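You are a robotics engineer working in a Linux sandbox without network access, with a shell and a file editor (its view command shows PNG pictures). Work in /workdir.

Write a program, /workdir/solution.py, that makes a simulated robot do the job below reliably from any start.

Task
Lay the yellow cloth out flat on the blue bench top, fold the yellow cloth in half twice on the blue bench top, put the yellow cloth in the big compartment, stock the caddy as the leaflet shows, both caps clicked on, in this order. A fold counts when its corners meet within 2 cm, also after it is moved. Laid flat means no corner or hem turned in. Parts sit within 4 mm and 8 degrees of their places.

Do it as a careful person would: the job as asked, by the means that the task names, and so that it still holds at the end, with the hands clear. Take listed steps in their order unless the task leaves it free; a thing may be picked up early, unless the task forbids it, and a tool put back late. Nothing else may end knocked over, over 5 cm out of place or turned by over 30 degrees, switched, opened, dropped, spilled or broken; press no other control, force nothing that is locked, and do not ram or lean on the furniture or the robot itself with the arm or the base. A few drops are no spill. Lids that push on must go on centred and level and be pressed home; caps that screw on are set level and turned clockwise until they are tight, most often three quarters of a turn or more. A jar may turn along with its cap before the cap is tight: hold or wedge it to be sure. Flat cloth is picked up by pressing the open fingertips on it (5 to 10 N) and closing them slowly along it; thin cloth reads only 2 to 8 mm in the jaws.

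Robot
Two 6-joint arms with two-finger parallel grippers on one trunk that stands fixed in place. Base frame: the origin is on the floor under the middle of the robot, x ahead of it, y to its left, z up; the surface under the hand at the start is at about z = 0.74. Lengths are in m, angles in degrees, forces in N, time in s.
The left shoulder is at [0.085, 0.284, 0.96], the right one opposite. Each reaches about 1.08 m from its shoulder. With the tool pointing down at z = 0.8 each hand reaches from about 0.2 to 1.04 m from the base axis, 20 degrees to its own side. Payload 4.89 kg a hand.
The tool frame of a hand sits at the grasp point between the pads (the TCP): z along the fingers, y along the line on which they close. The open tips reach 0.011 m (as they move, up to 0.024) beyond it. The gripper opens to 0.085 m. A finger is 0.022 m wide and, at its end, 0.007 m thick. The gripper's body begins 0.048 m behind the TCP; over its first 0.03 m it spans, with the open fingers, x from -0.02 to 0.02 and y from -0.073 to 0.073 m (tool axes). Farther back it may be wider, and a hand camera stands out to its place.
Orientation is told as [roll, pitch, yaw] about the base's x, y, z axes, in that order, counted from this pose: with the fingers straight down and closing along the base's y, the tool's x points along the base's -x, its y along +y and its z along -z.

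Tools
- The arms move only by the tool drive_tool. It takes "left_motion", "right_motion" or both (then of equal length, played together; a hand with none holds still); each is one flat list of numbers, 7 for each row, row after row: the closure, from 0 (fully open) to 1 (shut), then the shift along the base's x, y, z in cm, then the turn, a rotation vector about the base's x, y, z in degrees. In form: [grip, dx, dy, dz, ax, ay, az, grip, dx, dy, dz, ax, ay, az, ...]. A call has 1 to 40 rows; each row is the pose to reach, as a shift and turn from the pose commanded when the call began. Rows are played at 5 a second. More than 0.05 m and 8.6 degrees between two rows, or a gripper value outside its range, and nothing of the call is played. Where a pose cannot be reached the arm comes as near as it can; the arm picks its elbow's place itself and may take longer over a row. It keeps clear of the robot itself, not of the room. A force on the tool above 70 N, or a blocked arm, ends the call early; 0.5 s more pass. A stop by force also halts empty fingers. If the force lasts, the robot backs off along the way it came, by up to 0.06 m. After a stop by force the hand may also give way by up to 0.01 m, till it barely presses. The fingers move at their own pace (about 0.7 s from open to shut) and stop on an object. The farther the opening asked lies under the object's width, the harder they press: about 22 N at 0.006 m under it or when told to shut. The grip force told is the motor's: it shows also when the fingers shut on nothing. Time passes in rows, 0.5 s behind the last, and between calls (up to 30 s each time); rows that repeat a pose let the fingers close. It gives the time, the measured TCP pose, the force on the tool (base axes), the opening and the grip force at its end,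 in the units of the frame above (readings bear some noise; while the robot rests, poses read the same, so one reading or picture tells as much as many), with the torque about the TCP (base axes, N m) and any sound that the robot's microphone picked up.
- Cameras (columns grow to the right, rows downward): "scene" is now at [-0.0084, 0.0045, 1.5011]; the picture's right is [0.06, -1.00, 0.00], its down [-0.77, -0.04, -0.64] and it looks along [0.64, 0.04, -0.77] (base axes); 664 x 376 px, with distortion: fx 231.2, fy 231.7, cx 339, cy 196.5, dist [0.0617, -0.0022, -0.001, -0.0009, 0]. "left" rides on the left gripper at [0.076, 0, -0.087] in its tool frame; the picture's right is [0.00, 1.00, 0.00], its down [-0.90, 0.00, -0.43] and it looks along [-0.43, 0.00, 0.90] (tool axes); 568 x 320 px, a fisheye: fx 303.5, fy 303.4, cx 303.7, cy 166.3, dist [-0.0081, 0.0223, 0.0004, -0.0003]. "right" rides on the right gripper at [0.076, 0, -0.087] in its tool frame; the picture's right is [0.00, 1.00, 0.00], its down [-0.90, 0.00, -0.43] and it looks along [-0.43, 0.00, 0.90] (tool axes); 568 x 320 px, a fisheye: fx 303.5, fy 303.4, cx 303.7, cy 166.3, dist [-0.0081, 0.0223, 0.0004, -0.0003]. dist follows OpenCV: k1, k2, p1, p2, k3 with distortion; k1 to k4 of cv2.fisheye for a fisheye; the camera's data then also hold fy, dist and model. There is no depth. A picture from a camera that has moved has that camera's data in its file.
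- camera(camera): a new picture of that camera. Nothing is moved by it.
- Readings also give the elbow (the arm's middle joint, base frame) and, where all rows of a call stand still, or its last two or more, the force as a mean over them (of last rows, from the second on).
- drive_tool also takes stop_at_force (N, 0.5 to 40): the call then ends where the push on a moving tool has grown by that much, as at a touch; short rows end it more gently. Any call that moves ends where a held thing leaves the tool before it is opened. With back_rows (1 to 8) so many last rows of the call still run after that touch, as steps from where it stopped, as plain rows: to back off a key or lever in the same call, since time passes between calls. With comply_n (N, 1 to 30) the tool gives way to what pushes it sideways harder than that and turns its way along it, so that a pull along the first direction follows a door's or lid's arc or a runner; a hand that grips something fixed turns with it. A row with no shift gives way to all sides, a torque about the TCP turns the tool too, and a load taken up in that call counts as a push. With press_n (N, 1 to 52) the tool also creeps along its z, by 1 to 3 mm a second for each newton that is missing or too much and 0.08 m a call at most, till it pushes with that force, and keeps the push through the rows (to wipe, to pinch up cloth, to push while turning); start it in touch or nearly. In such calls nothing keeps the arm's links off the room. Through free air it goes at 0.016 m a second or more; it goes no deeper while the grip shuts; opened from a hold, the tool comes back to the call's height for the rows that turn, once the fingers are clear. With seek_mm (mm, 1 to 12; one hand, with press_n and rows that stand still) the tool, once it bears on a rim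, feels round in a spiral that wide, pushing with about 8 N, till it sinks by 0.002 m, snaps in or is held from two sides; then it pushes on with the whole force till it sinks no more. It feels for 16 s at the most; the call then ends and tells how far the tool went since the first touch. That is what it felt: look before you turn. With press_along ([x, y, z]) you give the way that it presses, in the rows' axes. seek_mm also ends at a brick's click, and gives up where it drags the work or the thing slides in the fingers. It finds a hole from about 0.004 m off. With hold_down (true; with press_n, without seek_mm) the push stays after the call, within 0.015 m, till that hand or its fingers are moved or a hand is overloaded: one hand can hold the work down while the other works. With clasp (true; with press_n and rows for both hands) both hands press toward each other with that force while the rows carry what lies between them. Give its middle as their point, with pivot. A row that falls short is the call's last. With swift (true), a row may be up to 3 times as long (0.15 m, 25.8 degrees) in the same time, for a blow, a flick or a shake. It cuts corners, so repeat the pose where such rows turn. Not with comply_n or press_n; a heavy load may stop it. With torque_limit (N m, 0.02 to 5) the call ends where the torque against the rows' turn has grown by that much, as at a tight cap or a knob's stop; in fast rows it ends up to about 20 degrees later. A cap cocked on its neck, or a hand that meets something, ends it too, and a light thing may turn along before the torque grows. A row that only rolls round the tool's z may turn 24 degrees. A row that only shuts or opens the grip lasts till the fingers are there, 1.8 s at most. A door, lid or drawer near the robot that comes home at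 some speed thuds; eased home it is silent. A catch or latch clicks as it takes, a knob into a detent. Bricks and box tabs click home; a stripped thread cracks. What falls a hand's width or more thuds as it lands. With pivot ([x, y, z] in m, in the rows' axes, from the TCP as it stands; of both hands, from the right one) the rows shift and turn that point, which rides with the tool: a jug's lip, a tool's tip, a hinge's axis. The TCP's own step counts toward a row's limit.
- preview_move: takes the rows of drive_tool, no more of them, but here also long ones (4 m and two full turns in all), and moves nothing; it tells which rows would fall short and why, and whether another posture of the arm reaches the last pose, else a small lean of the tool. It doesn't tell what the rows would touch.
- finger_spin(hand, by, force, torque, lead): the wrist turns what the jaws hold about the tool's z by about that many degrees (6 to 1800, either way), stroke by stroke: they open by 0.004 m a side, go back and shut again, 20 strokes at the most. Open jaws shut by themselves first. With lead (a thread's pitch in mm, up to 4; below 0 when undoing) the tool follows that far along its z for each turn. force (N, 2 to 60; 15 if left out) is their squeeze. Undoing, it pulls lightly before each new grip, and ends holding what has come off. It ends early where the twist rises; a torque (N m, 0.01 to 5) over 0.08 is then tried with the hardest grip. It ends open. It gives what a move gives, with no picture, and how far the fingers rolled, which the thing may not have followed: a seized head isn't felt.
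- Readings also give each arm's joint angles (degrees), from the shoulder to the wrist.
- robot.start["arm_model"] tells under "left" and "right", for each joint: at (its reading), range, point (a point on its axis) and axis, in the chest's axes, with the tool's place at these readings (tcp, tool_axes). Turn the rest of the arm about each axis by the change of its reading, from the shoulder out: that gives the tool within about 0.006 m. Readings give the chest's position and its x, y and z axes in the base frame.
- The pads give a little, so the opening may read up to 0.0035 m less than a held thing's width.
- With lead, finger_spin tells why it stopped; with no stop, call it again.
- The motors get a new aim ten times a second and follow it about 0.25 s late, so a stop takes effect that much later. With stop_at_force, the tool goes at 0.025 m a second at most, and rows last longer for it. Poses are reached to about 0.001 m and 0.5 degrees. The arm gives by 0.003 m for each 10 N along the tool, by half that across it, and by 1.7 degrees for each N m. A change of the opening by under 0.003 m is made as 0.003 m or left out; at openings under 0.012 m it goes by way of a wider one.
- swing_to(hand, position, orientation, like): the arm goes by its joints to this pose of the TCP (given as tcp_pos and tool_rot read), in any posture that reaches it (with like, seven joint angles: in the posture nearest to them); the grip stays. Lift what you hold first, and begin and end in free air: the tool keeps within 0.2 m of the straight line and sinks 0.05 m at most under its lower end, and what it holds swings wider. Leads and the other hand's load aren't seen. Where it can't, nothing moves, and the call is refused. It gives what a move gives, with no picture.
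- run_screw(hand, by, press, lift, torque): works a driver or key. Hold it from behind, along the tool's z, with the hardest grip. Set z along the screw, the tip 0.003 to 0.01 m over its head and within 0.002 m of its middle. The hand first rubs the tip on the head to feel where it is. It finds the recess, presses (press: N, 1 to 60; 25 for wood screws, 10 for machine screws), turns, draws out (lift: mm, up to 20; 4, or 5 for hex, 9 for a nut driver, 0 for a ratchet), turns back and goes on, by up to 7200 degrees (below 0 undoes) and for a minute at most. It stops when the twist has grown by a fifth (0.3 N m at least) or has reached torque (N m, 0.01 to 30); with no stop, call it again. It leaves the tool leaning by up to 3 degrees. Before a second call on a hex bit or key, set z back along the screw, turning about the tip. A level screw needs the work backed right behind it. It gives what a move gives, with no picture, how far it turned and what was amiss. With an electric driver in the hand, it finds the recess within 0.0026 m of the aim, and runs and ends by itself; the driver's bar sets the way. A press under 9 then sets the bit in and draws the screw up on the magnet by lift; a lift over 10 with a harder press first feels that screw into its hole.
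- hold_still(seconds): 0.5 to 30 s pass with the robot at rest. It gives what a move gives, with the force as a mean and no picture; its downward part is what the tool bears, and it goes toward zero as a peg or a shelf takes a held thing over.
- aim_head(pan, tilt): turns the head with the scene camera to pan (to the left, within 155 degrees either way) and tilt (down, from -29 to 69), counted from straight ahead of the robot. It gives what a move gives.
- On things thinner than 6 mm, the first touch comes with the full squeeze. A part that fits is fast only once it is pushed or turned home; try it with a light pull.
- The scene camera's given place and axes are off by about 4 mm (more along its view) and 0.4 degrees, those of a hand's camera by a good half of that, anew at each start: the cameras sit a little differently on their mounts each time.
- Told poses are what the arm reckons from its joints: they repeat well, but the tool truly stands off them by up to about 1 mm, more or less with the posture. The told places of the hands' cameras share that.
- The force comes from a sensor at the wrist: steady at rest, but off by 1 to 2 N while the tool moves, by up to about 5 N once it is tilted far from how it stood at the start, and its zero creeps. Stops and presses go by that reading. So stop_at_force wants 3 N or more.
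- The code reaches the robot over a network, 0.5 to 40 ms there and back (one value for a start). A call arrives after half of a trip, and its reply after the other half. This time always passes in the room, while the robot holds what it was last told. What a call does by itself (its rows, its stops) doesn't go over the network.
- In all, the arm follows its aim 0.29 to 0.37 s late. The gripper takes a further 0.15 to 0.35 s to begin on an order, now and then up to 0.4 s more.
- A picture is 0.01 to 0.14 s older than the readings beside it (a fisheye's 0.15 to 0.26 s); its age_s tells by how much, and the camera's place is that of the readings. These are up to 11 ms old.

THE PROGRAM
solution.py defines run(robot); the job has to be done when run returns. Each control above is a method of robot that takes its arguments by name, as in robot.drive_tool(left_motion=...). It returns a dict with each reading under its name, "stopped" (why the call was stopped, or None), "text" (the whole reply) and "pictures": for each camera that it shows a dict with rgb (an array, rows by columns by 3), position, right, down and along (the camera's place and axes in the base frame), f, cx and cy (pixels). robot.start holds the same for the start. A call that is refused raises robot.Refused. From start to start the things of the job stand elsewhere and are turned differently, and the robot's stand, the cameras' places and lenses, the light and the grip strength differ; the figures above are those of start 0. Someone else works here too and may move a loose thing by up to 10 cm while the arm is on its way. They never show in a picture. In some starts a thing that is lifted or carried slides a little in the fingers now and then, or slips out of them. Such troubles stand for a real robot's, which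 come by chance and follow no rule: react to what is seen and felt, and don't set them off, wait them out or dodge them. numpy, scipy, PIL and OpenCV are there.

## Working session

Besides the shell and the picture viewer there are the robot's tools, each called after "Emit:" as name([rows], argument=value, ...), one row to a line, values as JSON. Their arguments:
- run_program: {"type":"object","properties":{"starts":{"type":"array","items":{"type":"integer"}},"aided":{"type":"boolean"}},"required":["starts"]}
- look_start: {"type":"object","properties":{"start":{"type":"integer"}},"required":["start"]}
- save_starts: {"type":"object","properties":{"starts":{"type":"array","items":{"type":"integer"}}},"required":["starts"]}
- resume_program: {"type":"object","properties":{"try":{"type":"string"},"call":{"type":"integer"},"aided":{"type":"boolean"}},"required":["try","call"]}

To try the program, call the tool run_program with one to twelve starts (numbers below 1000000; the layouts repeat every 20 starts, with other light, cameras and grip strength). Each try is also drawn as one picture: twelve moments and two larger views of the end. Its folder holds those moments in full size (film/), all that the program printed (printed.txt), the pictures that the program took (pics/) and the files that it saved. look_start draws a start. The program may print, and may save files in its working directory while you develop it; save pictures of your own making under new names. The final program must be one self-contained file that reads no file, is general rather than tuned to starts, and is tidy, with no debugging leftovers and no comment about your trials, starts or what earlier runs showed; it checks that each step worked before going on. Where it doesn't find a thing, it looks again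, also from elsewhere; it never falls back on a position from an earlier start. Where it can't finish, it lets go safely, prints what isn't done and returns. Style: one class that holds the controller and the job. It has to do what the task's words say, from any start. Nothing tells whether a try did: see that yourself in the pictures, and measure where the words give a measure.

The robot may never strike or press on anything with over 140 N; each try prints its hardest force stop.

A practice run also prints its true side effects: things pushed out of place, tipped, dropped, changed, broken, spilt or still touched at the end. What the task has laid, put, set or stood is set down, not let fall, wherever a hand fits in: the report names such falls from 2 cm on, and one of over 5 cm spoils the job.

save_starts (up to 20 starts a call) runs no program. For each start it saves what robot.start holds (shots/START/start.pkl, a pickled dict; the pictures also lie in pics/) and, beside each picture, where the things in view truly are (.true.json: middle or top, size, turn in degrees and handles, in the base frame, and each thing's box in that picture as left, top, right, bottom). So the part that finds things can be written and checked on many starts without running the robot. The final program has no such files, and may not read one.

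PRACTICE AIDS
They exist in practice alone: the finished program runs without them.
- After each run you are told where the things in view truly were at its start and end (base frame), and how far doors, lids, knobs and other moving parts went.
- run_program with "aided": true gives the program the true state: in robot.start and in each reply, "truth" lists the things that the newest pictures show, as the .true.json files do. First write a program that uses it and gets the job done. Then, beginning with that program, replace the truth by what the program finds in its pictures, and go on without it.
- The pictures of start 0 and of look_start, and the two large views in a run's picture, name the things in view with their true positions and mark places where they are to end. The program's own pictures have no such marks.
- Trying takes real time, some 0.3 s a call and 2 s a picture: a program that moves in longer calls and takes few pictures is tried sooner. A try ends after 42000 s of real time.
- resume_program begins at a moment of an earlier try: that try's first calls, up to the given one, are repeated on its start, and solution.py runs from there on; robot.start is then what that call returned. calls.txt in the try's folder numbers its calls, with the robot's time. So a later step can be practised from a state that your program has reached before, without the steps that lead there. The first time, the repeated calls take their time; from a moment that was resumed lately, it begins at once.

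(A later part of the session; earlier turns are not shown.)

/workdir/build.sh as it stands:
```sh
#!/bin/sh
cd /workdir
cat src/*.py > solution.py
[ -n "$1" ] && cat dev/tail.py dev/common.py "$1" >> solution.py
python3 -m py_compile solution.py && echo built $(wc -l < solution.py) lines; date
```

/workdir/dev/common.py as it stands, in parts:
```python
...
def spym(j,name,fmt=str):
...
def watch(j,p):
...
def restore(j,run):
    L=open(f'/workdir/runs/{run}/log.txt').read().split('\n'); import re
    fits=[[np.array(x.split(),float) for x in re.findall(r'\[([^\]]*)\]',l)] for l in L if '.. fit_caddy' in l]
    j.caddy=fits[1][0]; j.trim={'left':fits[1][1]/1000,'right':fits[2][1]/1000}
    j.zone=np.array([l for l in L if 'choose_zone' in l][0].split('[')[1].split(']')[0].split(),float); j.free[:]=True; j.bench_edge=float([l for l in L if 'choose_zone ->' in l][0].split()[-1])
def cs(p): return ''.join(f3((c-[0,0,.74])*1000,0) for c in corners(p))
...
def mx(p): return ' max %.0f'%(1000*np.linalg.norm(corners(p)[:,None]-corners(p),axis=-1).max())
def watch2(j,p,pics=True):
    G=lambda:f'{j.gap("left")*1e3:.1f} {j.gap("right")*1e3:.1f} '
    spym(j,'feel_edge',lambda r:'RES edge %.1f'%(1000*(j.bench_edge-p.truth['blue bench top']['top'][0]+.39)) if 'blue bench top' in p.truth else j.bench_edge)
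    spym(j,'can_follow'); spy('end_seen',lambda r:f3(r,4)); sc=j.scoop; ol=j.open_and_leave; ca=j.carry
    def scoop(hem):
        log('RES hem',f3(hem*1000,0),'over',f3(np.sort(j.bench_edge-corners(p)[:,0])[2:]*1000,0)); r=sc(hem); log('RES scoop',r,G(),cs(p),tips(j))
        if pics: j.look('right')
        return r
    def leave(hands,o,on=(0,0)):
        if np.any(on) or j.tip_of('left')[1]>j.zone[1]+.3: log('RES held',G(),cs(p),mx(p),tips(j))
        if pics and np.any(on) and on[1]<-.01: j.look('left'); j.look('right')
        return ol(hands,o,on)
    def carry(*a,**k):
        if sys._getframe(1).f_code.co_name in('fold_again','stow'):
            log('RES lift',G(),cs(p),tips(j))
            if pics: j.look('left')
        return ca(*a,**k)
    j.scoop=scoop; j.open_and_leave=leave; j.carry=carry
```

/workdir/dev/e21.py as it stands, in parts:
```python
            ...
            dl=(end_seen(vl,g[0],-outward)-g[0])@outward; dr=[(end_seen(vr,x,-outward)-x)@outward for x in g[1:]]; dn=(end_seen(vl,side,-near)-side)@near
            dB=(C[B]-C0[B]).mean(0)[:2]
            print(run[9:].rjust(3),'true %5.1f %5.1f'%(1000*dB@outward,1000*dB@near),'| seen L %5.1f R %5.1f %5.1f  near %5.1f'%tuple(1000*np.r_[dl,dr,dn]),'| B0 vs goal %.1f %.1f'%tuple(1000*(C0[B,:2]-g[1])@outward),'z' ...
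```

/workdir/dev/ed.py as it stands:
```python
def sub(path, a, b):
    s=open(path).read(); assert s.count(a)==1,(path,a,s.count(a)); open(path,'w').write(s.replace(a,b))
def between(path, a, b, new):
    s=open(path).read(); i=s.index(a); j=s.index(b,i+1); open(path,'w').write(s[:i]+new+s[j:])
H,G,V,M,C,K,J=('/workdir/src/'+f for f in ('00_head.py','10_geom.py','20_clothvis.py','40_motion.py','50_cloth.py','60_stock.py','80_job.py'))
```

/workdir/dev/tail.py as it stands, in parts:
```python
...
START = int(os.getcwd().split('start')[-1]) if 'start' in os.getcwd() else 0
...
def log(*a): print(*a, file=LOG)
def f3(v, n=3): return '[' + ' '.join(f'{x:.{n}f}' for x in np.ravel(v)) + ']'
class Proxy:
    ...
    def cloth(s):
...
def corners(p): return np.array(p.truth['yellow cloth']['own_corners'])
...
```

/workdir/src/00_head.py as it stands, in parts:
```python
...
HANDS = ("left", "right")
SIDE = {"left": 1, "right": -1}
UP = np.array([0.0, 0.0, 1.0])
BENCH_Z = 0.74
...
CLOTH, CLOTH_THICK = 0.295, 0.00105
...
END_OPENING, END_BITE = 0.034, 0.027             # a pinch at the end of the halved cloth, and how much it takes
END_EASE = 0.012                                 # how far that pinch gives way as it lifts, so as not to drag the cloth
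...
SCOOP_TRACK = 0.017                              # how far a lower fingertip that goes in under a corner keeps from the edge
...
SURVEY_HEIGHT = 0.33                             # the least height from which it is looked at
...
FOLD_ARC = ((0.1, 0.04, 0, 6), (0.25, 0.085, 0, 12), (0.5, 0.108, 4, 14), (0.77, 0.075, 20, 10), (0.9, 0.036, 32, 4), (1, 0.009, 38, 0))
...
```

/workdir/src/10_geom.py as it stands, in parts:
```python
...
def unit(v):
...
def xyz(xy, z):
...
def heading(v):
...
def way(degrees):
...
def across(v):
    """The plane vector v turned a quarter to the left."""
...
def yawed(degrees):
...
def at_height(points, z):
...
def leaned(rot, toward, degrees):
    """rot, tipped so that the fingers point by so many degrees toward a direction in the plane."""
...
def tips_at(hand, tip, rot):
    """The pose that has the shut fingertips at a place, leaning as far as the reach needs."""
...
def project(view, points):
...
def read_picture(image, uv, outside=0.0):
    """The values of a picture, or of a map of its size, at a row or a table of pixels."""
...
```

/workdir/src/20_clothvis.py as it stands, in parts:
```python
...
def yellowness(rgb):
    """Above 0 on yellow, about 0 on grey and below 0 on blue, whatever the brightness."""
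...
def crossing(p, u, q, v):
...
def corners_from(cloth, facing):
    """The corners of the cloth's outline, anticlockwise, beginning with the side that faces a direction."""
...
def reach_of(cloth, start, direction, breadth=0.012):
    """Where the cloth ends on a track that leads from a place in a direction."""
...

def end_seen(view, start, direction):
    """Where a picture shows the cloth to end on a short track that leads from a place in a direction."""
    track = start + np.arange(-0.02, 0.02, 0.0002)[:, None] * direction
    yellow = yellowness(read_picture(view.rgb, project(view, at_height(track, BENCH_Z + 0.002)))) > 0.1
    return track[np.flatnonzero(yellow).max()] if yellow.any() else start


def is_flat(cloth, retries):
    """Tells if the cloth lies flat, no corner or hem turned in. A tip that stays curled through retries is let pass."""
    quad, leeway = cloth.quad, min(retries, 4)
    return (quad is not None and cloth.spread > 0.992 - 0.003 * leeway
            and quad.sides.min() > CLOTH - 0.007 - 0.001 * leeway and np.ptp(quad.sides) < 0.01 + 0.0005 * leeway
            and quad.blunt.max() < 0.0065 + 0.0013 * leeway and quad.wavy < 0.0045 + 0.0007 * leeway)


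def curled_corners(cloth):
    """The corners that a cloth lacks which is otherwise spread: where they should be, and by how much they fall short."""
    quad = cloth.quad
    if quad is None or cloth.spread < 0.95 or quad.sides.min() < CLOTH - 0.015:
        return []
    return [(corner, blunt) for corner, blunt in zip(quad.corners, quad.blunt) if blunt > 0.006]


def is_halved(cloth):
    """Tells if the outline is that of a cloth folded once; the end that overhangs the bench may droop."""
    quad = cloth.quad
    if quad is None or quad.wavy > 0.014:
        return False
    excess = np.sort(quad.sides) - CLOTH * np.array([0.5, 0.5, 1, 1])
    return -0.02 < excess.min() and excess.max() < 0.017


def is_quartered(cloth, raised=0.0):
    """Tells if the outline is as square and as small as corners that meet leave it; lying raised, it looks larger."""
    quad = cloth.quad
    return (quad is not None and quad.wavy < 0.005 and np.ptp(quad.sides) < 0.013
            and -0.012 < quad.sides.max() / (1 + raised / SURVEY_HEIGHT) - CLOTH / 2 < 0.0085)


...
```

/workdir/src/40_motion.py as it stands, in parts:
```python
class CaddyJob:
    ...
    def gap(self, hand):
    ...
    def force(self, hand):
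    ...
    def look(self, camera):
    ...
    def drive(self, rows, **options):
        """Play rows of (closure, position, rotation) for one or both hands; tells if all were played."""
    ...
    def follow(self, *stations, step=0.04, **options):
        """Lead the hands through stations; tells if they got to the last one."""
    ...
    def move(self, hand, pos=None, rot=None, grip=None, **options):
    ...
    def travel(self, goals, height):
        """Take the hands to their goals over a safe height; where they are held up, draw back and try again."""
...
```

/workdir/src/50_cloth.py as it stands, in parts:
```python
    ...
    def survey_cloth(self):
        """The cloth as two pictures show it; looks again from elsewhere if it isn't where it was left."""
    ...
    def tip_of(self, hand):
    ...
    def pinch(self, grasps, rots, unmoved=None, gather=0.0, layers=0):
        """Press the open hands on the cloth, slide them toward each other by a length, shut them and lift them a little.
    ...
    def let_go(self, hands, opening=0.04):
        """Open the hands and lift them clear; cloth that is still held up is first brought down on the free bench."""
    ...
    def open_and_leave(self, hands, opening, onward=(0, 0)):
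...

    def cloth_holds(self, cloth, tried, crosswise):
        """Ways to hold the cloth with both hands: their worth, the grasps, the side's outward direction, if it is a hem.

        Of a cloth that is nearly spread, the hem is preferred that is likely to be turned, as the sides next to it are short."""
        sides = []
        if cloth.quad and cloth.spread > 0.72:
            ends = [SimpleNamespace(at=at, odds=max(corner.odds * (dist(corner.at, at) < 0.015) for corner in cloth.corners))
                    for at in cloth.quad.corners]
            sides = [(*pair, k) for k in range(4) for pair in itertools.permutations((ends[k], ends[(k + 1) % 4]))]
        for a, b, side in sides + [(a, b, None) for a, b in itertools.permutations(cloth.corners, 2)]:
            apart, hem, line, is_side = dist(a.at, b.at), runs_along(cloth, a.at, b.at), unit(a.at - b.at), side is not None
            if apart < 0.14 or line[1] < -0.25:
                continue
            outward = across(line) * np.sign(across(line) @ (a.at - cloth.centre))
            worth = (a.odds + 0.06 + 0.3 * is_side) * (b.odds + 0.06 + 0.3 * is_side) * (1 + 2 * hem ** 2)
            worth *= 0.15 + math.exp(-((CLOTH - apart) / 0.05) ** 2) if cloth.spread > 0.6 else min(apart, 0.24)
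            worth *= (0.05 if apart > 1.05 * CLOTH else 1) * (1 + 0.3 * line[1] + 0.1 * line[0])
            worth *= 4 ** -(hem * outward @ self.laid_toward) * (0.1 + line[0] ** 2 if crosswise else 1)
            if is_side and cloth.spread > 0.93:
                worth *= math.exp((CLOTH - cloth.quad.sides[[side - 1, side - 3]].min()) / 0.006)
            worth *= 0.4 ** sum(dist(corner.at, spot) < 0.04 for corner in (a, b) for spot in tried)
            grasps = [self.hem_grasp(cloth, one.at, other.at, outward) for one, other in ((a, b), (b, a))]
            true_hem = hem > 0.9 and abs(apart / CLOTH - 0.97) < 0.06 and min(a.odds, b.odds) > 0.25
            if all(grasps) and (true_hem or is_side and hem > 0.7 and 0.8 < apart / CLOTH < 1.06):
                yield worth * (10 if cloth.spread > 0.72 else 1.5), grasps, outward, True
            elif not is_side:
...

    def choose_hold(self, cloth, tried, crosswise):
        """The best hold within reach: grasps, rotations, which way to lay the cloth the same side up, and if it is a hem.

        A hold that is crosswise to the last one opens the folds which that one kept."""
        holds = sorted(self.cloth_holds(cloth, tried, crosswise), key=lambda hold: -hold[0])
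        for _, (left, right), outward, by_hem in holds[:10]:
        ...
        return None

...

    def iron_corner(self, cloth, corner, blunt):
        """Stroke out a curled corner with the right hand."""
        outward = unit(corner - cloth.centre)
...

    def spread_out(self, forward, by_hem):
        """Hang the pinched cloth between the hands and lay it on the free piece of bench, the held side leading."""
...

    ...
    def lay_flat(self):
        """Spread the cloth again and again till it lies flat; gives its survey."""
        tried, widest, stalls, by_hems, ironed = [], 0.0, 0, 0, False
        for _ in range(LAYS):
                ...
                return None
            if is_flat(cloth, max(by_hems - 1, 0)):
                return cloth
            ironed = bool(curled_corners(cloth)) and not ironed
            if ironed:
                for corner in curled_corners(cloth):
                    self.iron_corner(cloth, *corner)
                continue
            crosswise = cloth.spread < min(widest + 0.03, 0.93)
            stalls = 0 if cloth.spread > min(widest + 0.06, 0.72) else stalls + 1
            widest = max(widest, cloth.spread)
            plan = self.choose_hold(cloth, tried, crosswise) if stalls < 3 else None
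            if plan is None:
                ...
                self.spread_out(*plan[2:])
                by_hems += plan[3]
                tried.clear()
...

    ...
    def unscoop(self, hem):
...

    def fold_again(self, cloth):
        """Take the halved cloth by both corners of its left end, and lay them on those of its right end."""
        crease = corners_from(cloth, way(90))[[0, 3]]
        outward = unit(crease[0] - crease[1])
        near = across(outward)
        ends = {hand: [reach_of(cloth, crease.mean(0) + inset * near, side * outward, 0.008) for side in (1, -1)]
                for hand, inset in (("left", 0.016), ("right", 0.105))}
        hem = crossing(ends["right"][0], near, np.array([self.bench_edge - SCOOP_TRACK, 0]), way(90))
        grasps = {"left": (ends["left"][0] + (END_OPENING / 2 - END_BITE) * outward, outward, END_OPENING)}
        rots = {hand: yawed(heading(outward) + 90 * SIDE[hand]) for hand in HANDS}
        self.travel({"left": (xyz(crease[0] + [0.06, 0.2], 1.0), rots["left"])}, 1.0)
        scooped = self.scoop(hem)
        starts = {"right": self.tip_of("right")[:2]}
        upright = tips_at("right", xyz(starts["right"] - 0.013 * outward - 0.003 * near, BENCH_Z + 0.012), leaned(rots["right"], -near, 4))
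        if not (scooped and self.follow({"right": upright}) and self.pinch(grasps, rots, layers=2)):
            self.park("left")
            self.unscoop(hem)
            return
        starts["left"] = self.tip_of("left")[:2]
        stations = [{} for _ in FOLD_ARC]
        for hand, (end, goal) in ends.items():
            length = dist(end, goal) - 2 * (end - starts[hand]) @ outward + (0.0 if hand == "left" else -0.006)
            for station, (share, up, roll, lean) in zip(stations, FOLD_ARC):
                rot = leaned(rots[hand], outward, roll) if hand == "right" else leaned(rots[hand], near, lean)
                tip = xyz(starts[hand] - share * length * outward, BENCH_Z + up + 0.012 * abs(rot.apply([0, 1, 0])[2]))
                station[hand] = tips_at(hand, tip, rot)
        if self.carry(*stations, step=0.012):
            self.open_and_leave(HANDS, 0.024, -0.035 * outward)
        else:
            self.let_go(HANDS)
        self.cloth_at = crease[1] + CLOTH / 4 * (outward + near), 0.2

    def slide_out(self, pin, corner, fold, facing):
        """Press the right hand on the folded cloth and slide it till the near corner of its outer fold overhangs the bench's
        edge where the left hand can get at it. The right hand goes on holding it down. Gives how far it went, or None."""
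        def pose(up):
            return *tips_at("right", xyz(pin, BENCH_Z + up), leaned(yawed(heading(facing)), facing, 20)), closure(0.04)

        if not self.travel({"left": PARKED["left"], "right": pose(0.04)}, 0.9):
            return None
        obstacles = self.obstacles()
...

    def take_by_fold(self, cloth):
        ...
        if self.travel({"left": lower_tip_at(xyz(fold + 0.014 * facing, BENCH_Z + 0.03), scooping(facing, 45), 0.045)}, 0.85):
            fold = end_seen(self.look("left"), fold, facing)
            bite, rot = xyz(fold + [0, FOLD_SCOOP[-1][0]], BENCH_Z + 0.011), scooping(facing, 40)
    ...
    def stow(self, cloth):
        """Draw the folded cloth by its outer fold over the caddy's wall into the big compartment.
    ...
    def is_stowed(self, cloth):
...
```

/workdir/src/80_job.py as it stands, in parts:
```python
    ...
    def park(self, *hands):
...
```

```bash
cd /workdir && python3 - <<'EOF'
exec(open('/workdir/dev/ed.py').read())
p='/workdir/dev/e21.py'
sub(p,"            dB=(C[B]","            s2=[reach_of(cloth,g[2]+k*outward,near,.004) for k in (.012,.018,.024)]; dn=[dn]+[(end_seen(vr,x,near)-x)@near for x in s2]\n            dB=(C[B]")
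sub(p,"near %5.1f'","near %5.1f | %5.1f %5.1f %5.1f'")
sub(p,"'| B0 vs goal %.1f %.1f'%tuple(1000*(C0[B,:2]-g[1])@outward),","'| B vs side %.1f %.1f'%tuple(1000*(C0[B,:2]-s2[1])@near),")
EOF
python3 dev/e21.py 048 051
```

```text
100 true   6.3   4.0 | seen L   2.8 R   0.0   9.2  near   4.0 |   4.2   4.2   4.2 | B vs side -2.9 -3.2 z [4 1]
102 true   0.9  -0.7 | seen L  -3.4 R   1.4   0.8  near   5.2 |  -1.6  -2.0  -1.6 | B vs side 0.6 -0.1 z [1 6]
103 true  -0.5  -5.5 | seen L   5.4 R   0.0   1.2  near  -7.4 |  -7.2  -6.4  -6.0 | B vs side -3.7 -2.3 z [6 6]
 93 true   6.8   3.8 | seen L   0.0 R   0.0   7.8  near   4.0 |   2.4   5.2   4.8 | B vs side 1.0 1.1 z [7 1]
 95 true  -1.7   1.8 | seen L  -6.6 R   0.0  -1.4  near   1.8 |   0.6   0.6   0.8 | B vs side -1.1 -0.6 z [1 2]
 97 true   2.9  -1.0 | seen L   1.8 R   0.0   4.8  near  -1.2 |  -0.4  -0.6  -0.4 | B vs side -2.1 -0.5 z [5 1]
 98 true   5.5   2.6 | seen L   4.6 R   0.0   5.4  near   2.2 |   0.2   1.8   2.0 | B vs side -5.5 -2.2 z [16 4]
 99 true   6.0   2.5 | seen L   5.2 R   0.0   9.0  near   0.6 |  -0.8   2.4   2.6 | B vs side -3.8 -2.2 z [6 1]
104 true   9.2   5.9 | seen L  -8.4 R   4.6   7.0  near   8.2 |   2.4   5.4   4.0 | B vs side -3.4 -1.6 z [6 3]
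105 true   5.5  -0.5 | seen L  -1.2 R   4.0   4.4  near  -5.8 |  -5.6  -5.4  -4.8 | B vs side -6.3 -5.2 z [6 12]
105 true   4.7  -1.9 | seen L   2.4 R   4.8   7.0  near  -2.8 |  -3.6  -3.0  -3.0 | B vs side -3.6 -2.5 z [6 4]
106 true   1.0  -3.2 | seen L   6.6 R   0.0   5.6  near  -5.6 |  -5.6  -1.0  -0.6 | B vs side 0.3 1.0 z [6 1]
106 true   2.5  -0.5 | seen L   7.0 R   0.0   5.6  near  -6.4 |  -5.8  -5.6  -4.6 | B vs side 1.1 -13.3 z [6 17]
107 true   1.2  -1.7 | seen L  -6.0 R   5.0   3.6  near  -3.0 |  -2.8  -3.0  -3.2 | B vs side -3.3 -3.3 z [2 1]
107 true   6.6   5.4 | seen L -14.4 R   0.0   8.4  near   7.6 |  -6.0   2.8   2.8 | B vs side -1.8 -1.6 z [10 6]
108 true   8.7   2.8 | seen L   7.2 R   0.0   7.6  near  -2.4 |   2.0   1.2   0.6 | B vs side 0.7 -11.7 z [1 2]
108 true   1.5  -0.3 | seen L  -2.2 R   0.0   2.4  near  -3.8 |  -2.2  -2.2  -1.6 | B vs side -1.5 -2.0 z [5 7]
109 true   3.1   0.4 | seen L  -3.6 R   4.2   4.2  near  -2.2 |   0.8   0.2  -0.2 | B vs side -2.3 -0.6 z [3 3]
110 true   8.1   5.7 | seen L  -2.4 R   0.0   7.6  near   4.6 |  -0.8   1.2   3.6 | B vs side -2.1 -1.6 z [10 9]
110 true  -2.3  -1.6 | seen L   0.4 R   0.0  -1.6  near   0.6 |  -0.8  -0.8  -0.6 | B vs side -4.4 -1.6 z [2 1]
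111 true   7.7   6.3 | seen L   3.0 R   0.0   8.0  near   5.6 |   6.8   7.0   6.4 | B vs side -3.7 -1.2 z [14 1]
112 true   7.5   7.8 | seen L  -6.0 R   0.0   7.2  near   7.6 |   2.4   6.8   6.6 | B vs side -2.1 -1.8 z [11 4]
118 true   6.2   3.4 | seen L   3.4 R   0.0   8.6  near   3.8 |   5.4   5.0   4.8 | B vs side 1.0 2.1 z [2 1]
121 true   5.8   1.0 | seen L   2.4 R   0.0   7.0  near  -1.6 |   1.6   1.6   1.6 | B vs side -2.4 0.5 z [5 1]
121 true  -1.9   6.9 | seen L -15.0 R   4.4  -4.0  near   0.6 |   0.4   0.8   1.2 | B vs side -20.5 -2.3 z [1 10]
```

```bash
cd /workdir && python3 - <<'EOF'
exec(open('/workdir/dev/ed.py').read())
between(C,'    def fold_again','    def slide_out','''    def fold_again(self, cloth):
        """Take the halved cloth by both corners of its left end, and lay them on those of its right end.

        That end may be drawn along a little, so the hands look at it again before they come down."""
        crease = corners_from(cloth, way(90))[[0, 3]]
        outward = unit(crease[0] - crease[1])
        near = across(outward)
        ends = {hand: reach_of(cloth, crease.mean(0) + inset * near, outward, 0.008) for hand, inset in (("left", 0.016), ("right", 0.105))}
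        goals = {hand: reach_of(cloth, crease.mean(0) + inset * near, -outward, 0.008) for hand, inset in (("left", 0.016), ("right", 0.125))}
        open_side = reach_of(cloth, goals["right"] + 0.022 * outward, near, 0.004)
        hem = crossing(ends["right"], near, np.array([self.bench_edge - SCOOP_TRACK, 0]), way(90))
        grasps = {"left": (ends["left"] + (END_OPENING / 2 - END_BITE) * outward, outward, END_OPENING)}
        rots = {hand: yawed(heading(outward) + 90 * SIDE[hand]) for hand in HANDS}
        self.travel({"left": (xyz(crease[0] + [0.06, 0.2], 1.0), rots["left"])}, 1.0)
        scooped = self.scoop(hem)
        starts = {"right": self.tip_of("right")[:2]}
        upright = tips_at("right", xyz(starts["right"] - 0.016 * outward - 0.003 * near, BENCH_Z + 0.012), leaned(rots["right"], -near, 4))
        if not (scooped and self.follow({"right": upright}) and self.pinch(grasps, rots, layers=2)):
            self.park("left")
            self.unscoop(hem)
            return
        starts["left"] = self.tip_of("left")[:2] + END_EASE * outward
        spans = {hand: (2 * starts[hand] - ends[hand] - goals[hand]) @ outward * outward + 0.003 * near for hand in HANDS}

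        def arc(stations, drifts):
            for share, up, roll, lean in stations:
                turned = {"left": leaned(rots["left"], near, lean), "right": leaned(rots["right"], outward, roll)}
                yield {hand: tips_at(hand, xyz(starts[hand] - share * spans[hand] + drifts[hand],
                                               BENCH_Z + up + 0.012 * abs(rot.apply([0, 1, 0])[2])), rot) for hand, rot in turned.items()}

        carried = self.carry(*arc(FOLD_ARC[:-1], dict.fromkeys(HANDS, 0.0)), step=0.012)
        if carried:
            views = {hand: self.look(hand) for hand in HANDS}
            aside = drift_seen(views["right"], open_side, near)
            drifts = {hand: drift_seen(views[hand], goals[hand], -outward) + aside for hand in HANDS}
            carried = self.carry(*arc(FOLD_ARC[-2:], drifts), step=0.012)
        if carried:
            self.open_and_leave(HANDS, 0.024, -0.035 * outward)
        else:
            self.let_go(HANDS)
        self.cloth_at = crease[1] + CLOTH / 4 * (outward + near), 0.2

''')
between(V,'def end_seen','def is_flat','''def drift_seen(view, end, direction):
    """How far the cloth's outline has gone in a direction from where it ended, as a picture shows it; nil where it doesn't."""
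    track = np.arange(-0.016, 0.016, 0.0002)[:, None] * direction
    yellow = yellowness(read_picture(view.rgb, project(view, at_height(end + track, BENCH_Z + 0.002)))) > 0.1
    return track[np.flatnonzero(yellow).max()] if yellow.any() and not yellow[-1] else np.zeros(2)


''')
sub(C,'fold = end_seen(self.look("left"), fold, facing)','fold = fold + drift_seen(self.look("left"), fold, facing)')
sub(V,'''quad.wavy < 0.005 and np.ptp(quad.sides) < 0.013
            and -0.012 < quad.sides.max() / (1 + raised / SURVEY_HEIGHT) - CLOTH / 2 < 0.0085)''','''quad.wavy < 0.007 and np.ptp(quad.sides) < 0.016
            and abs(quad.sides.max() / (1 + raised / SURVEY_HEIGHT) - CLOTH / 2) < 0.013)''')
EOF
sed -i "s/spy('end_seen',lambda r:f3(r,4))/spy('drift_seen',lambda r:f3(r*1000,1))/" dev/common.py
cat > dev/x34.py <<'EOF'
def exp(j, p):
    p.show=False; restore(j,'051_start%d'%START); watch(j,p); watch2(j,p); spym(j,'slide_out',lambda r:'RES '+f3(r*1000,0)+cs(p)); spym(j,'take_by_fold',lambda r:'RES %.1f '%(j.gap('left')*1e3)+cs(p))
    log('RES before',cs(p),mx(p)); C=corners(p); top=C[C[:,2].argmax(),:2]; inw=unit(j.zone*0+[1,1.2])
    j.park('left')
    for k,(d,secs) in enumerate(((.008,2),(.008,25),(.022,25))):
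        j.travel({'right':(*tips_at('right',xyz(top+d*inw,BENCH_Z+.04),yawed(0)),1.0)},.85)
        j.follow({'right':tips_at('right',xyz(top+d*inw,BENCH_Z+.006),yawed(0))},step=.006)
        j.drive({'right':[(1.0,j.pos['right'],j.rot['right'])]*4},press_n=8,press_along=[0,0,-1],hold_down=True)
        j.reading=p.hold_still(seconds=secs); j.look('right'); log('RES pressed',cs(p),f3(j.force('right'),1))
        j.move('right',j.pos['right']+.05*UP,step=.01); j.look('right'); log('RES after',d,secs,cs(p),mx(p))
    j.cloth_at=np.array([j.bench_edge+.07,j.zone[1]-.1]),.2; c=j.survey_cloth()
    j.stow(c); c=j.survey_cloth(); log('RES',j.is_stowed(c),cs(p),mx(p))
EOF
./build.sh dev/x34.py
```

```text
built 1997 lines
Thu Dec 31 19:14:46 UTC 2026
```

Emit:
resume_program(try="051_start107", call=189, aided=true)

```text
start 107: the program ran to its end; ended at 416 s after 0 calls; force stops 0; side effects: none; picture: runs/060_start107/film.png
truly, at the start (base frame, m): yellow cloth middle [0.619, -0.31, 0.76], its own corners [[0.517, -0.328, 0.741], [0.61, -0.303, 0.741], [0.72, -0.212, 0.741], [0.568, -0.352, 0.767]], 19% lying open; blue bench top top [0.78, 0.17, 0.74], turned -90.0 degrees; big compartment top [0.639, 0.164, 0.748], turned -86.0 degrees; cleaning caddy middle [0.644, 0.105, 0.756], turned -86.0 degrees; spray bottle middle [0.404, 0.121, 0.79], turned -128.0 degrees; dust puffer middle [0.468, 0.142, 0.8], turned -90.0 degrees; gel pot middle [0.468, -0.046, 0.766], turned -90.0 degrees; key brush middle [0.474, 0.072, 0.785], turned 29.0 degrees; swab tube middle [0.455, 0.195, 0.783], turned -55.0 degrees; spray cap middle [0.425, 0.293, 0.752], turned 72.0 degrees; swab tube cap middle [0.468, 0.007, 0.752], turned -90.0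 degrees; caddy leaflet middle [0.906, 0.078, 0.873], turned -85.0 degrees; stock tray middle [0.468, 0.1, 0.746], turned -90.0 degrees
truly, at the end (base frame, m): yellow cloth middle [0.467, -0.417, 0.744], its own corners [[0.403, -0.496, 0.75], [0.407, -0.489, 0.751], [0.404, -0.491, 0.741], [0.403, -0.49, 0.742]], 26% lying open; blue bench top top [0.78, 0.17, 0.74], turned -90.0 degrees; big compartment top [0.639, 0.164, 0.748], turned -86.0 degrees; cleaning caddy middle [0.644, 0.105, 0.756], turned -86.0 degrees; spray bottle middle [0.404, 0.121, 0.79], turned -128.0 degrees; dust puffer middle [0.468, 0.142, 0.8], turned -90.0 degrees; gel pot middle [0.468, -0.046, 0.766], turned -90.0 degrees; key brush middle [0.474, 0.072, 0.785], turned 29.0 degrees; swab tube middle [0.455, 0.195, 0.783], turned -55.0 degrees; spray cap middle [0.425, 0.293, 0.752], turned 72.0 degrees; swab tube cap middle [0.468, 0.007, 0.752], turned -90.0 degrees; stock tray middle [0.468, 0.1, 0.746], turned -90.0 degrees
~~~~~^~~~~~~~
ValueError: operands could not be broadcast together with shapes (3,) (2,)
```

```bash
cd /workdir && sed -i "s/if 'choose_zone' in l\]/if 'choose_zone ->' in l]/" dev/common.py && ./build.sh dev/x34.py
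```

```text
built 1997 lines
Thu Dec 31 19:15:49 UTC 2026
```

Emit:
resume_program(try="051_start107", call=189, aided=true)

```text
start 107: the program ran to its end; ended at 572 s after 47 calls; force stops 0; side effects: none; picture: runs/061_start107/film.png
truly, at the start (base frame, m): yellow cloth middle [0.619, -0.31, 0.76], its own corners [[0.517, -0.328, 0.741], [0.61, -0.303, 0.741], [0.72, -0.212, 0.741], [0.568, -0.352, 0.767]], 19% lying open; blue bench top top [0.78, 0.17, 0.74], turned -90.0 degrees; big compartment top [0.639, 0.164, 0.748], turned -86.0 degrees; cleaning caddy middle [0.644, 0.105, 0.756], turned -86.0 degrees; spray bottle middle [0.404, 0.121, 0.79], turned -128.0 degrees; dust puffer middle [0.468, 0.142, 0.8], turned -90.0 degrees; gel pot middle [0.468, -0.046, 0.766], turned -90.0 degrees; key brush middle [0.474, 0.072, 0.785], turned 29.0 degrees; swab tube middle [0.455, 0.195, 0.783], turned -55.0 degrees; spray cap middle [0.425, 0.293, 0.752], turned 72.0 degrees; swab tube cap middle [0.468, 0.007, 0.752], turned -90.0 degrees; caddy leaflet middle [0.906, 0.078, 0.873], turned -85.0 degrees; stock tray middle [0.468, 0.1, 0.746], turned -90.0 degrees
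truly, at the end (base frame, m): yellow cloth middle [0.641, 0.176, 0.752], its own corners [[0.58, 0.096, 0.757], [0.581, 0.101, 0.759], [0.581, 0.099, 0.749], [0.581, 0.099, 0.751]], 26% lying open; blue bench top top [0.78, 0.17, 0.74], turned -90.0 degrees; big compartment top [0.639, 0.164, 0.748], turned -86.0 degrees; cleaning caddy middle [0.644, 0.105, 0.756], turned -86.0 degrees; spray bottle middle [0.404, 0.121, 0.79], turned -128.0 degrees; dust puffer middle [0.468, 0.142, 0.8], turned -90.0 degrees; gel pot middle [0.468, -0.046, 0.766], turned -90.0 degrees; key brush middle [0.474, 0.072, 0.785], turned 29.0 degrees; swab tube middle [0.455, 0.195, 0.783], turned -55.0 degrees; spray cap middle [0.425, 0.293, 0.752], turned 72.0 degrees; swab tube cap middle [0.468, 0.007, 0.752], turned -90.0 degrees; caddy leaflet middle [0.906, 0.078, 0.873], turned -85.0 degrees; stock tray middle [0.468, 0.1, 0.746], turned -90.0 degrees
```

```bash
cd /workdir; grep -E "RES|drift|can_follow|Error|STOP" runs/061_start107/log.txt | cut -c1-220
```

```text
RES before [403 -496 10][407 -489 11][404 -491 1][403 -490 2]  max 11
RES pressed [403 -496 2][407 -489 3][404 -491 0][403 -490 1] [-1.9 1.0 9.4]
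RES after 0.008 2 [403 -496 9][407 -489 10][404 -491 1][403 -490 2]  max 10
RES pressed [403 -496 2][407 -489 3][404 -491 0][403 -490 1] [-1.4 1.0 8.3]
RES after 0.008 25 [403 -496 9][406 -489 10][404 -491 1][402 -490 2]  max 9
RES pressed [403 -496 4][406 -489 6][404 -491 1][402 -490 2] [-1.3 0.7 8.6]
RES after 0.022 25 [403 -496 9][406 -489 10][404 -491 1][402 -490 2]  max 9
  > can_follow -> True
  > slide_out -> RES [-35 0][374 -496 10][377 -489 11][376 -491 0][374 -490 1]
   .. drift_seen [0.2 -3.2] 0.0s
  > take_by_fold -> RES 4.8 [367 -489 10][368 -482 11][370 -485 -4][368 -483 -4]
RES lift 4.8 85.1  [367 -489 10][368 -482 11][370 -485 -4][368 -483 -4]  tips [429 -359 13][420 -600 286]
RES held 4.5 85.1  [580 95 17][582 99 18][582 98 9][581 97 11]  max 9  tips [634 223 18][420 -600 286]
RES True [580 96 17][581 101 19][581 99 9][581 99 11]  max 10
```

```bash
cd /workdir && python3 - <<'EOF'
exec(open('/workdir/dev/ed.py').read())
between(C,'    def iron_corner','    def spread_out','')
between(V,'def curled_corners','def is_halved','')
sub(C,'''    def cloth_holds(self, cloth, tried, crosswise):
        """Ways to hold the cloth with both hands: their worth, the grasps, the side's outward direction, if it is a hem.

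        Of a cloth that is nearly spread, the hem is preferred that is likely to be turned, as the sides next to it are short."""''',
'''    def cloth_holds(self, cloth, tried, crosswise, stubborn):
        """Ways to hold the cloth with both hands: their worth, the grasps, the side's outward direction, if it is a hem.

        Of a cloth that is nearly spread, the hem is preferred that is likely to be turned, as the sides next to it are short.
        A corner that stays turned in is made to trail, best over the bench's edge."""''')
sub(C,'''            if is_side and cloth.spread > 0.93:
                worth *= math.exp(''','''            if is_side and cloth.spread > 0.93 and stubborn and cloth.quad.blunt.max() > 0.009:
                worth *= 1 if (np.argmax(cloth.quad.blunt) - side) % 4 < 2 else 60 if outward @ across(line) < 0 else 20
            elif is_side and cloth.spread > 0.93:
                worth *= math.exp(''')
sub(C,'def choose_hold(self, cloth, tried, crosswise):','def choose_hold(self, cloth, tried, crosswise, stubborn):')
sub(C,'self.cloth_holds(cloth, tried, crosswise)','self.cloth_holds(cloth, tried, crosswise, stubborn)')
sub(C,'tried, widest, stalls, by_hems, ironed = [], 0.0, 0, 0, False','tried, widest, stalls, finishes = [], 0.0, 0, 0')
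sub(C,'''            if is_flat(cloth, max(by_hems - 1, 0)):
                return cloth
            ironed = bool(curled_corners(cloth)) and not ironed
            if ironed:
                for corner in curled_corners(cloth):
                    self.iron_corner(cloth, *corner)
                continue
''','''            if is_flat(cloth, finishes):
                return cloth
''')
sub(C,'self.choose_hold(cloth, tried, crosswise) if','self.choose_hold(cloth, tried, crosswise, finishes > 0) if')
sub(C,'by_hems += plan[3]','finishes += cloth.spread > 0.93')
sub(V,'''    quad, leeway = cloth.quad, min(retries, 4)''','''    quad, leeway = cloth.quad, min(retries, 4)''')
EOF
sed -i "/iron_corner/d" dev/common.py; grep -n "def iron" -A10 src/50_cloth.py | head -30; python3 dev/e17.py 051 | tail -50 | cut -c1-170; cat dev/e17.py | head -20
```

```text
292:    def iron(self, strokes, rots):
293-        """Press the shut fingertips lightly on the cloth and stroke it out, for {hand: (start, stroke)}."""
294-        self.follow(*({hand: (*tips_at(hand, xyz(start, BENCH_Z + up), rots[hand]), 1.0) for hand, (start, _) in strokes.items()}
295-                      for up in (0.04, 0.03, 0.004)), step=0.012)
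296-        self.drive({hand: [(1.0, self.pos[hand] + share * xyz(stroke, 0), self.rot[hand])
297-                           for share in (0, 0, 0, 0, 0.25, 0.5, 0.75, 1)] for hand, (_, stroke) in strokes.items()},
298-                   press_n=4, press_along=[0, 0, -1])
299-        self.follow({hand: (self.pos[hand] + 0.06 * UP,) for hand in strokes}, step=0.02)
300-
301-    def spread_out(self, forward, by_hem):
302-        """Hang the pinched cloth between the hands and lay it on the free piece of bench, the held side leading."""
exec(open('/workdir/dev/off.py').read())
import re
for d in sorted(glob.glob(f'/workdir/runs/{sys.argv[1]}_*')):
    run=os.path.basename(d); L=open(d+'/log.txt').read().split('\n'); ns=[]
    fits=[[np.array(x.split(),float) for x in re.findall(r'\[([^\]]*)\]',l)] for l in L if '.. fit_caddy' in l]
    for l in L:
        if l.startswith('RES flat'): break
        if 'camera right' in l and 'view_cloth' in l: ns.append(int(l.split()[0][1:]))
        if (m:=re.match(r'  > survey_cloth -> ([\d.]+)',l)) and float(m[1])>=.985:
            V=[]
            for n in ns[-2:]:
                v=trimmed(load(run,n),fits[2][1]/1000); r=v.reading
                v.valid=np.float32(~finger_shadow(v,np.array(r['right_tcp_pos']),Rotation.from_euler('xyz',r['right_tool_rot'],degrees=True),r['right_finger_gap'])); V.append(v)
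            t=V[1].truth['yellow cloth']; C=np.array(t['own_corners']); c=see_cloth(V,C.mean(0)); q=c.quad; o=[]
            for k in range(4):
                i=np.argmin([dist(x,C[k,:2]) for x in q.corners]); near=[x for x in c.corners if dist(x.at,q.corners[i])<.02]
                o.append('z%2.0f/%s in%2.0f/b%2.0f'%(1000*(C[k,2]-.74),','.join('%.0f'%(1000*x.height) for x in near),1000*(CLOTH/2**.5-dist(C[k,:2],C.mean(0)[:2])),1000*q.blunt[i]))
            print(run[9:],'%.3f'%c.spread,'min%.0f'%(1000*q.sides.min()),t['lies_open'],' | '.join(o),is_flat(c,0))Traceback (most recent call last):
  File "/workdir/dev/e17.py", line 17, in <module>
    o.append('z%2.0f/%s in%2.0f/b%2.0f'%(1000*(C[k,2]-.74),','.join('%.0f'%(1000*x.height) for x in near),1000*(CLOTH/2**.5-dist(C[k,:2],C.mean(0)[:2])),1000*q.blunt[i]))
                                                           ~~~~~~~~^^^^^^^^^^^^^^^^^^^^^^^^^^^^^^^^^^^^^^
  File "/workdir/dev/e17.py", line 17, in <genexpr>
    o.append('z%2.0f/%s in%2.0f/b%2.0f'%(1000*(C[k,2]-.74),','.join('%.0f'%(1000*x.height) for x in near),1000*(CLOTH/2**.5-dist(C[k,:2],C.mean(0)[:2])),1000*q.blunt[i]))
                                                                                 ^^^^^^^^
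AttributeError: 'types.SimpleNamespace' object has no attribute 'height'
```

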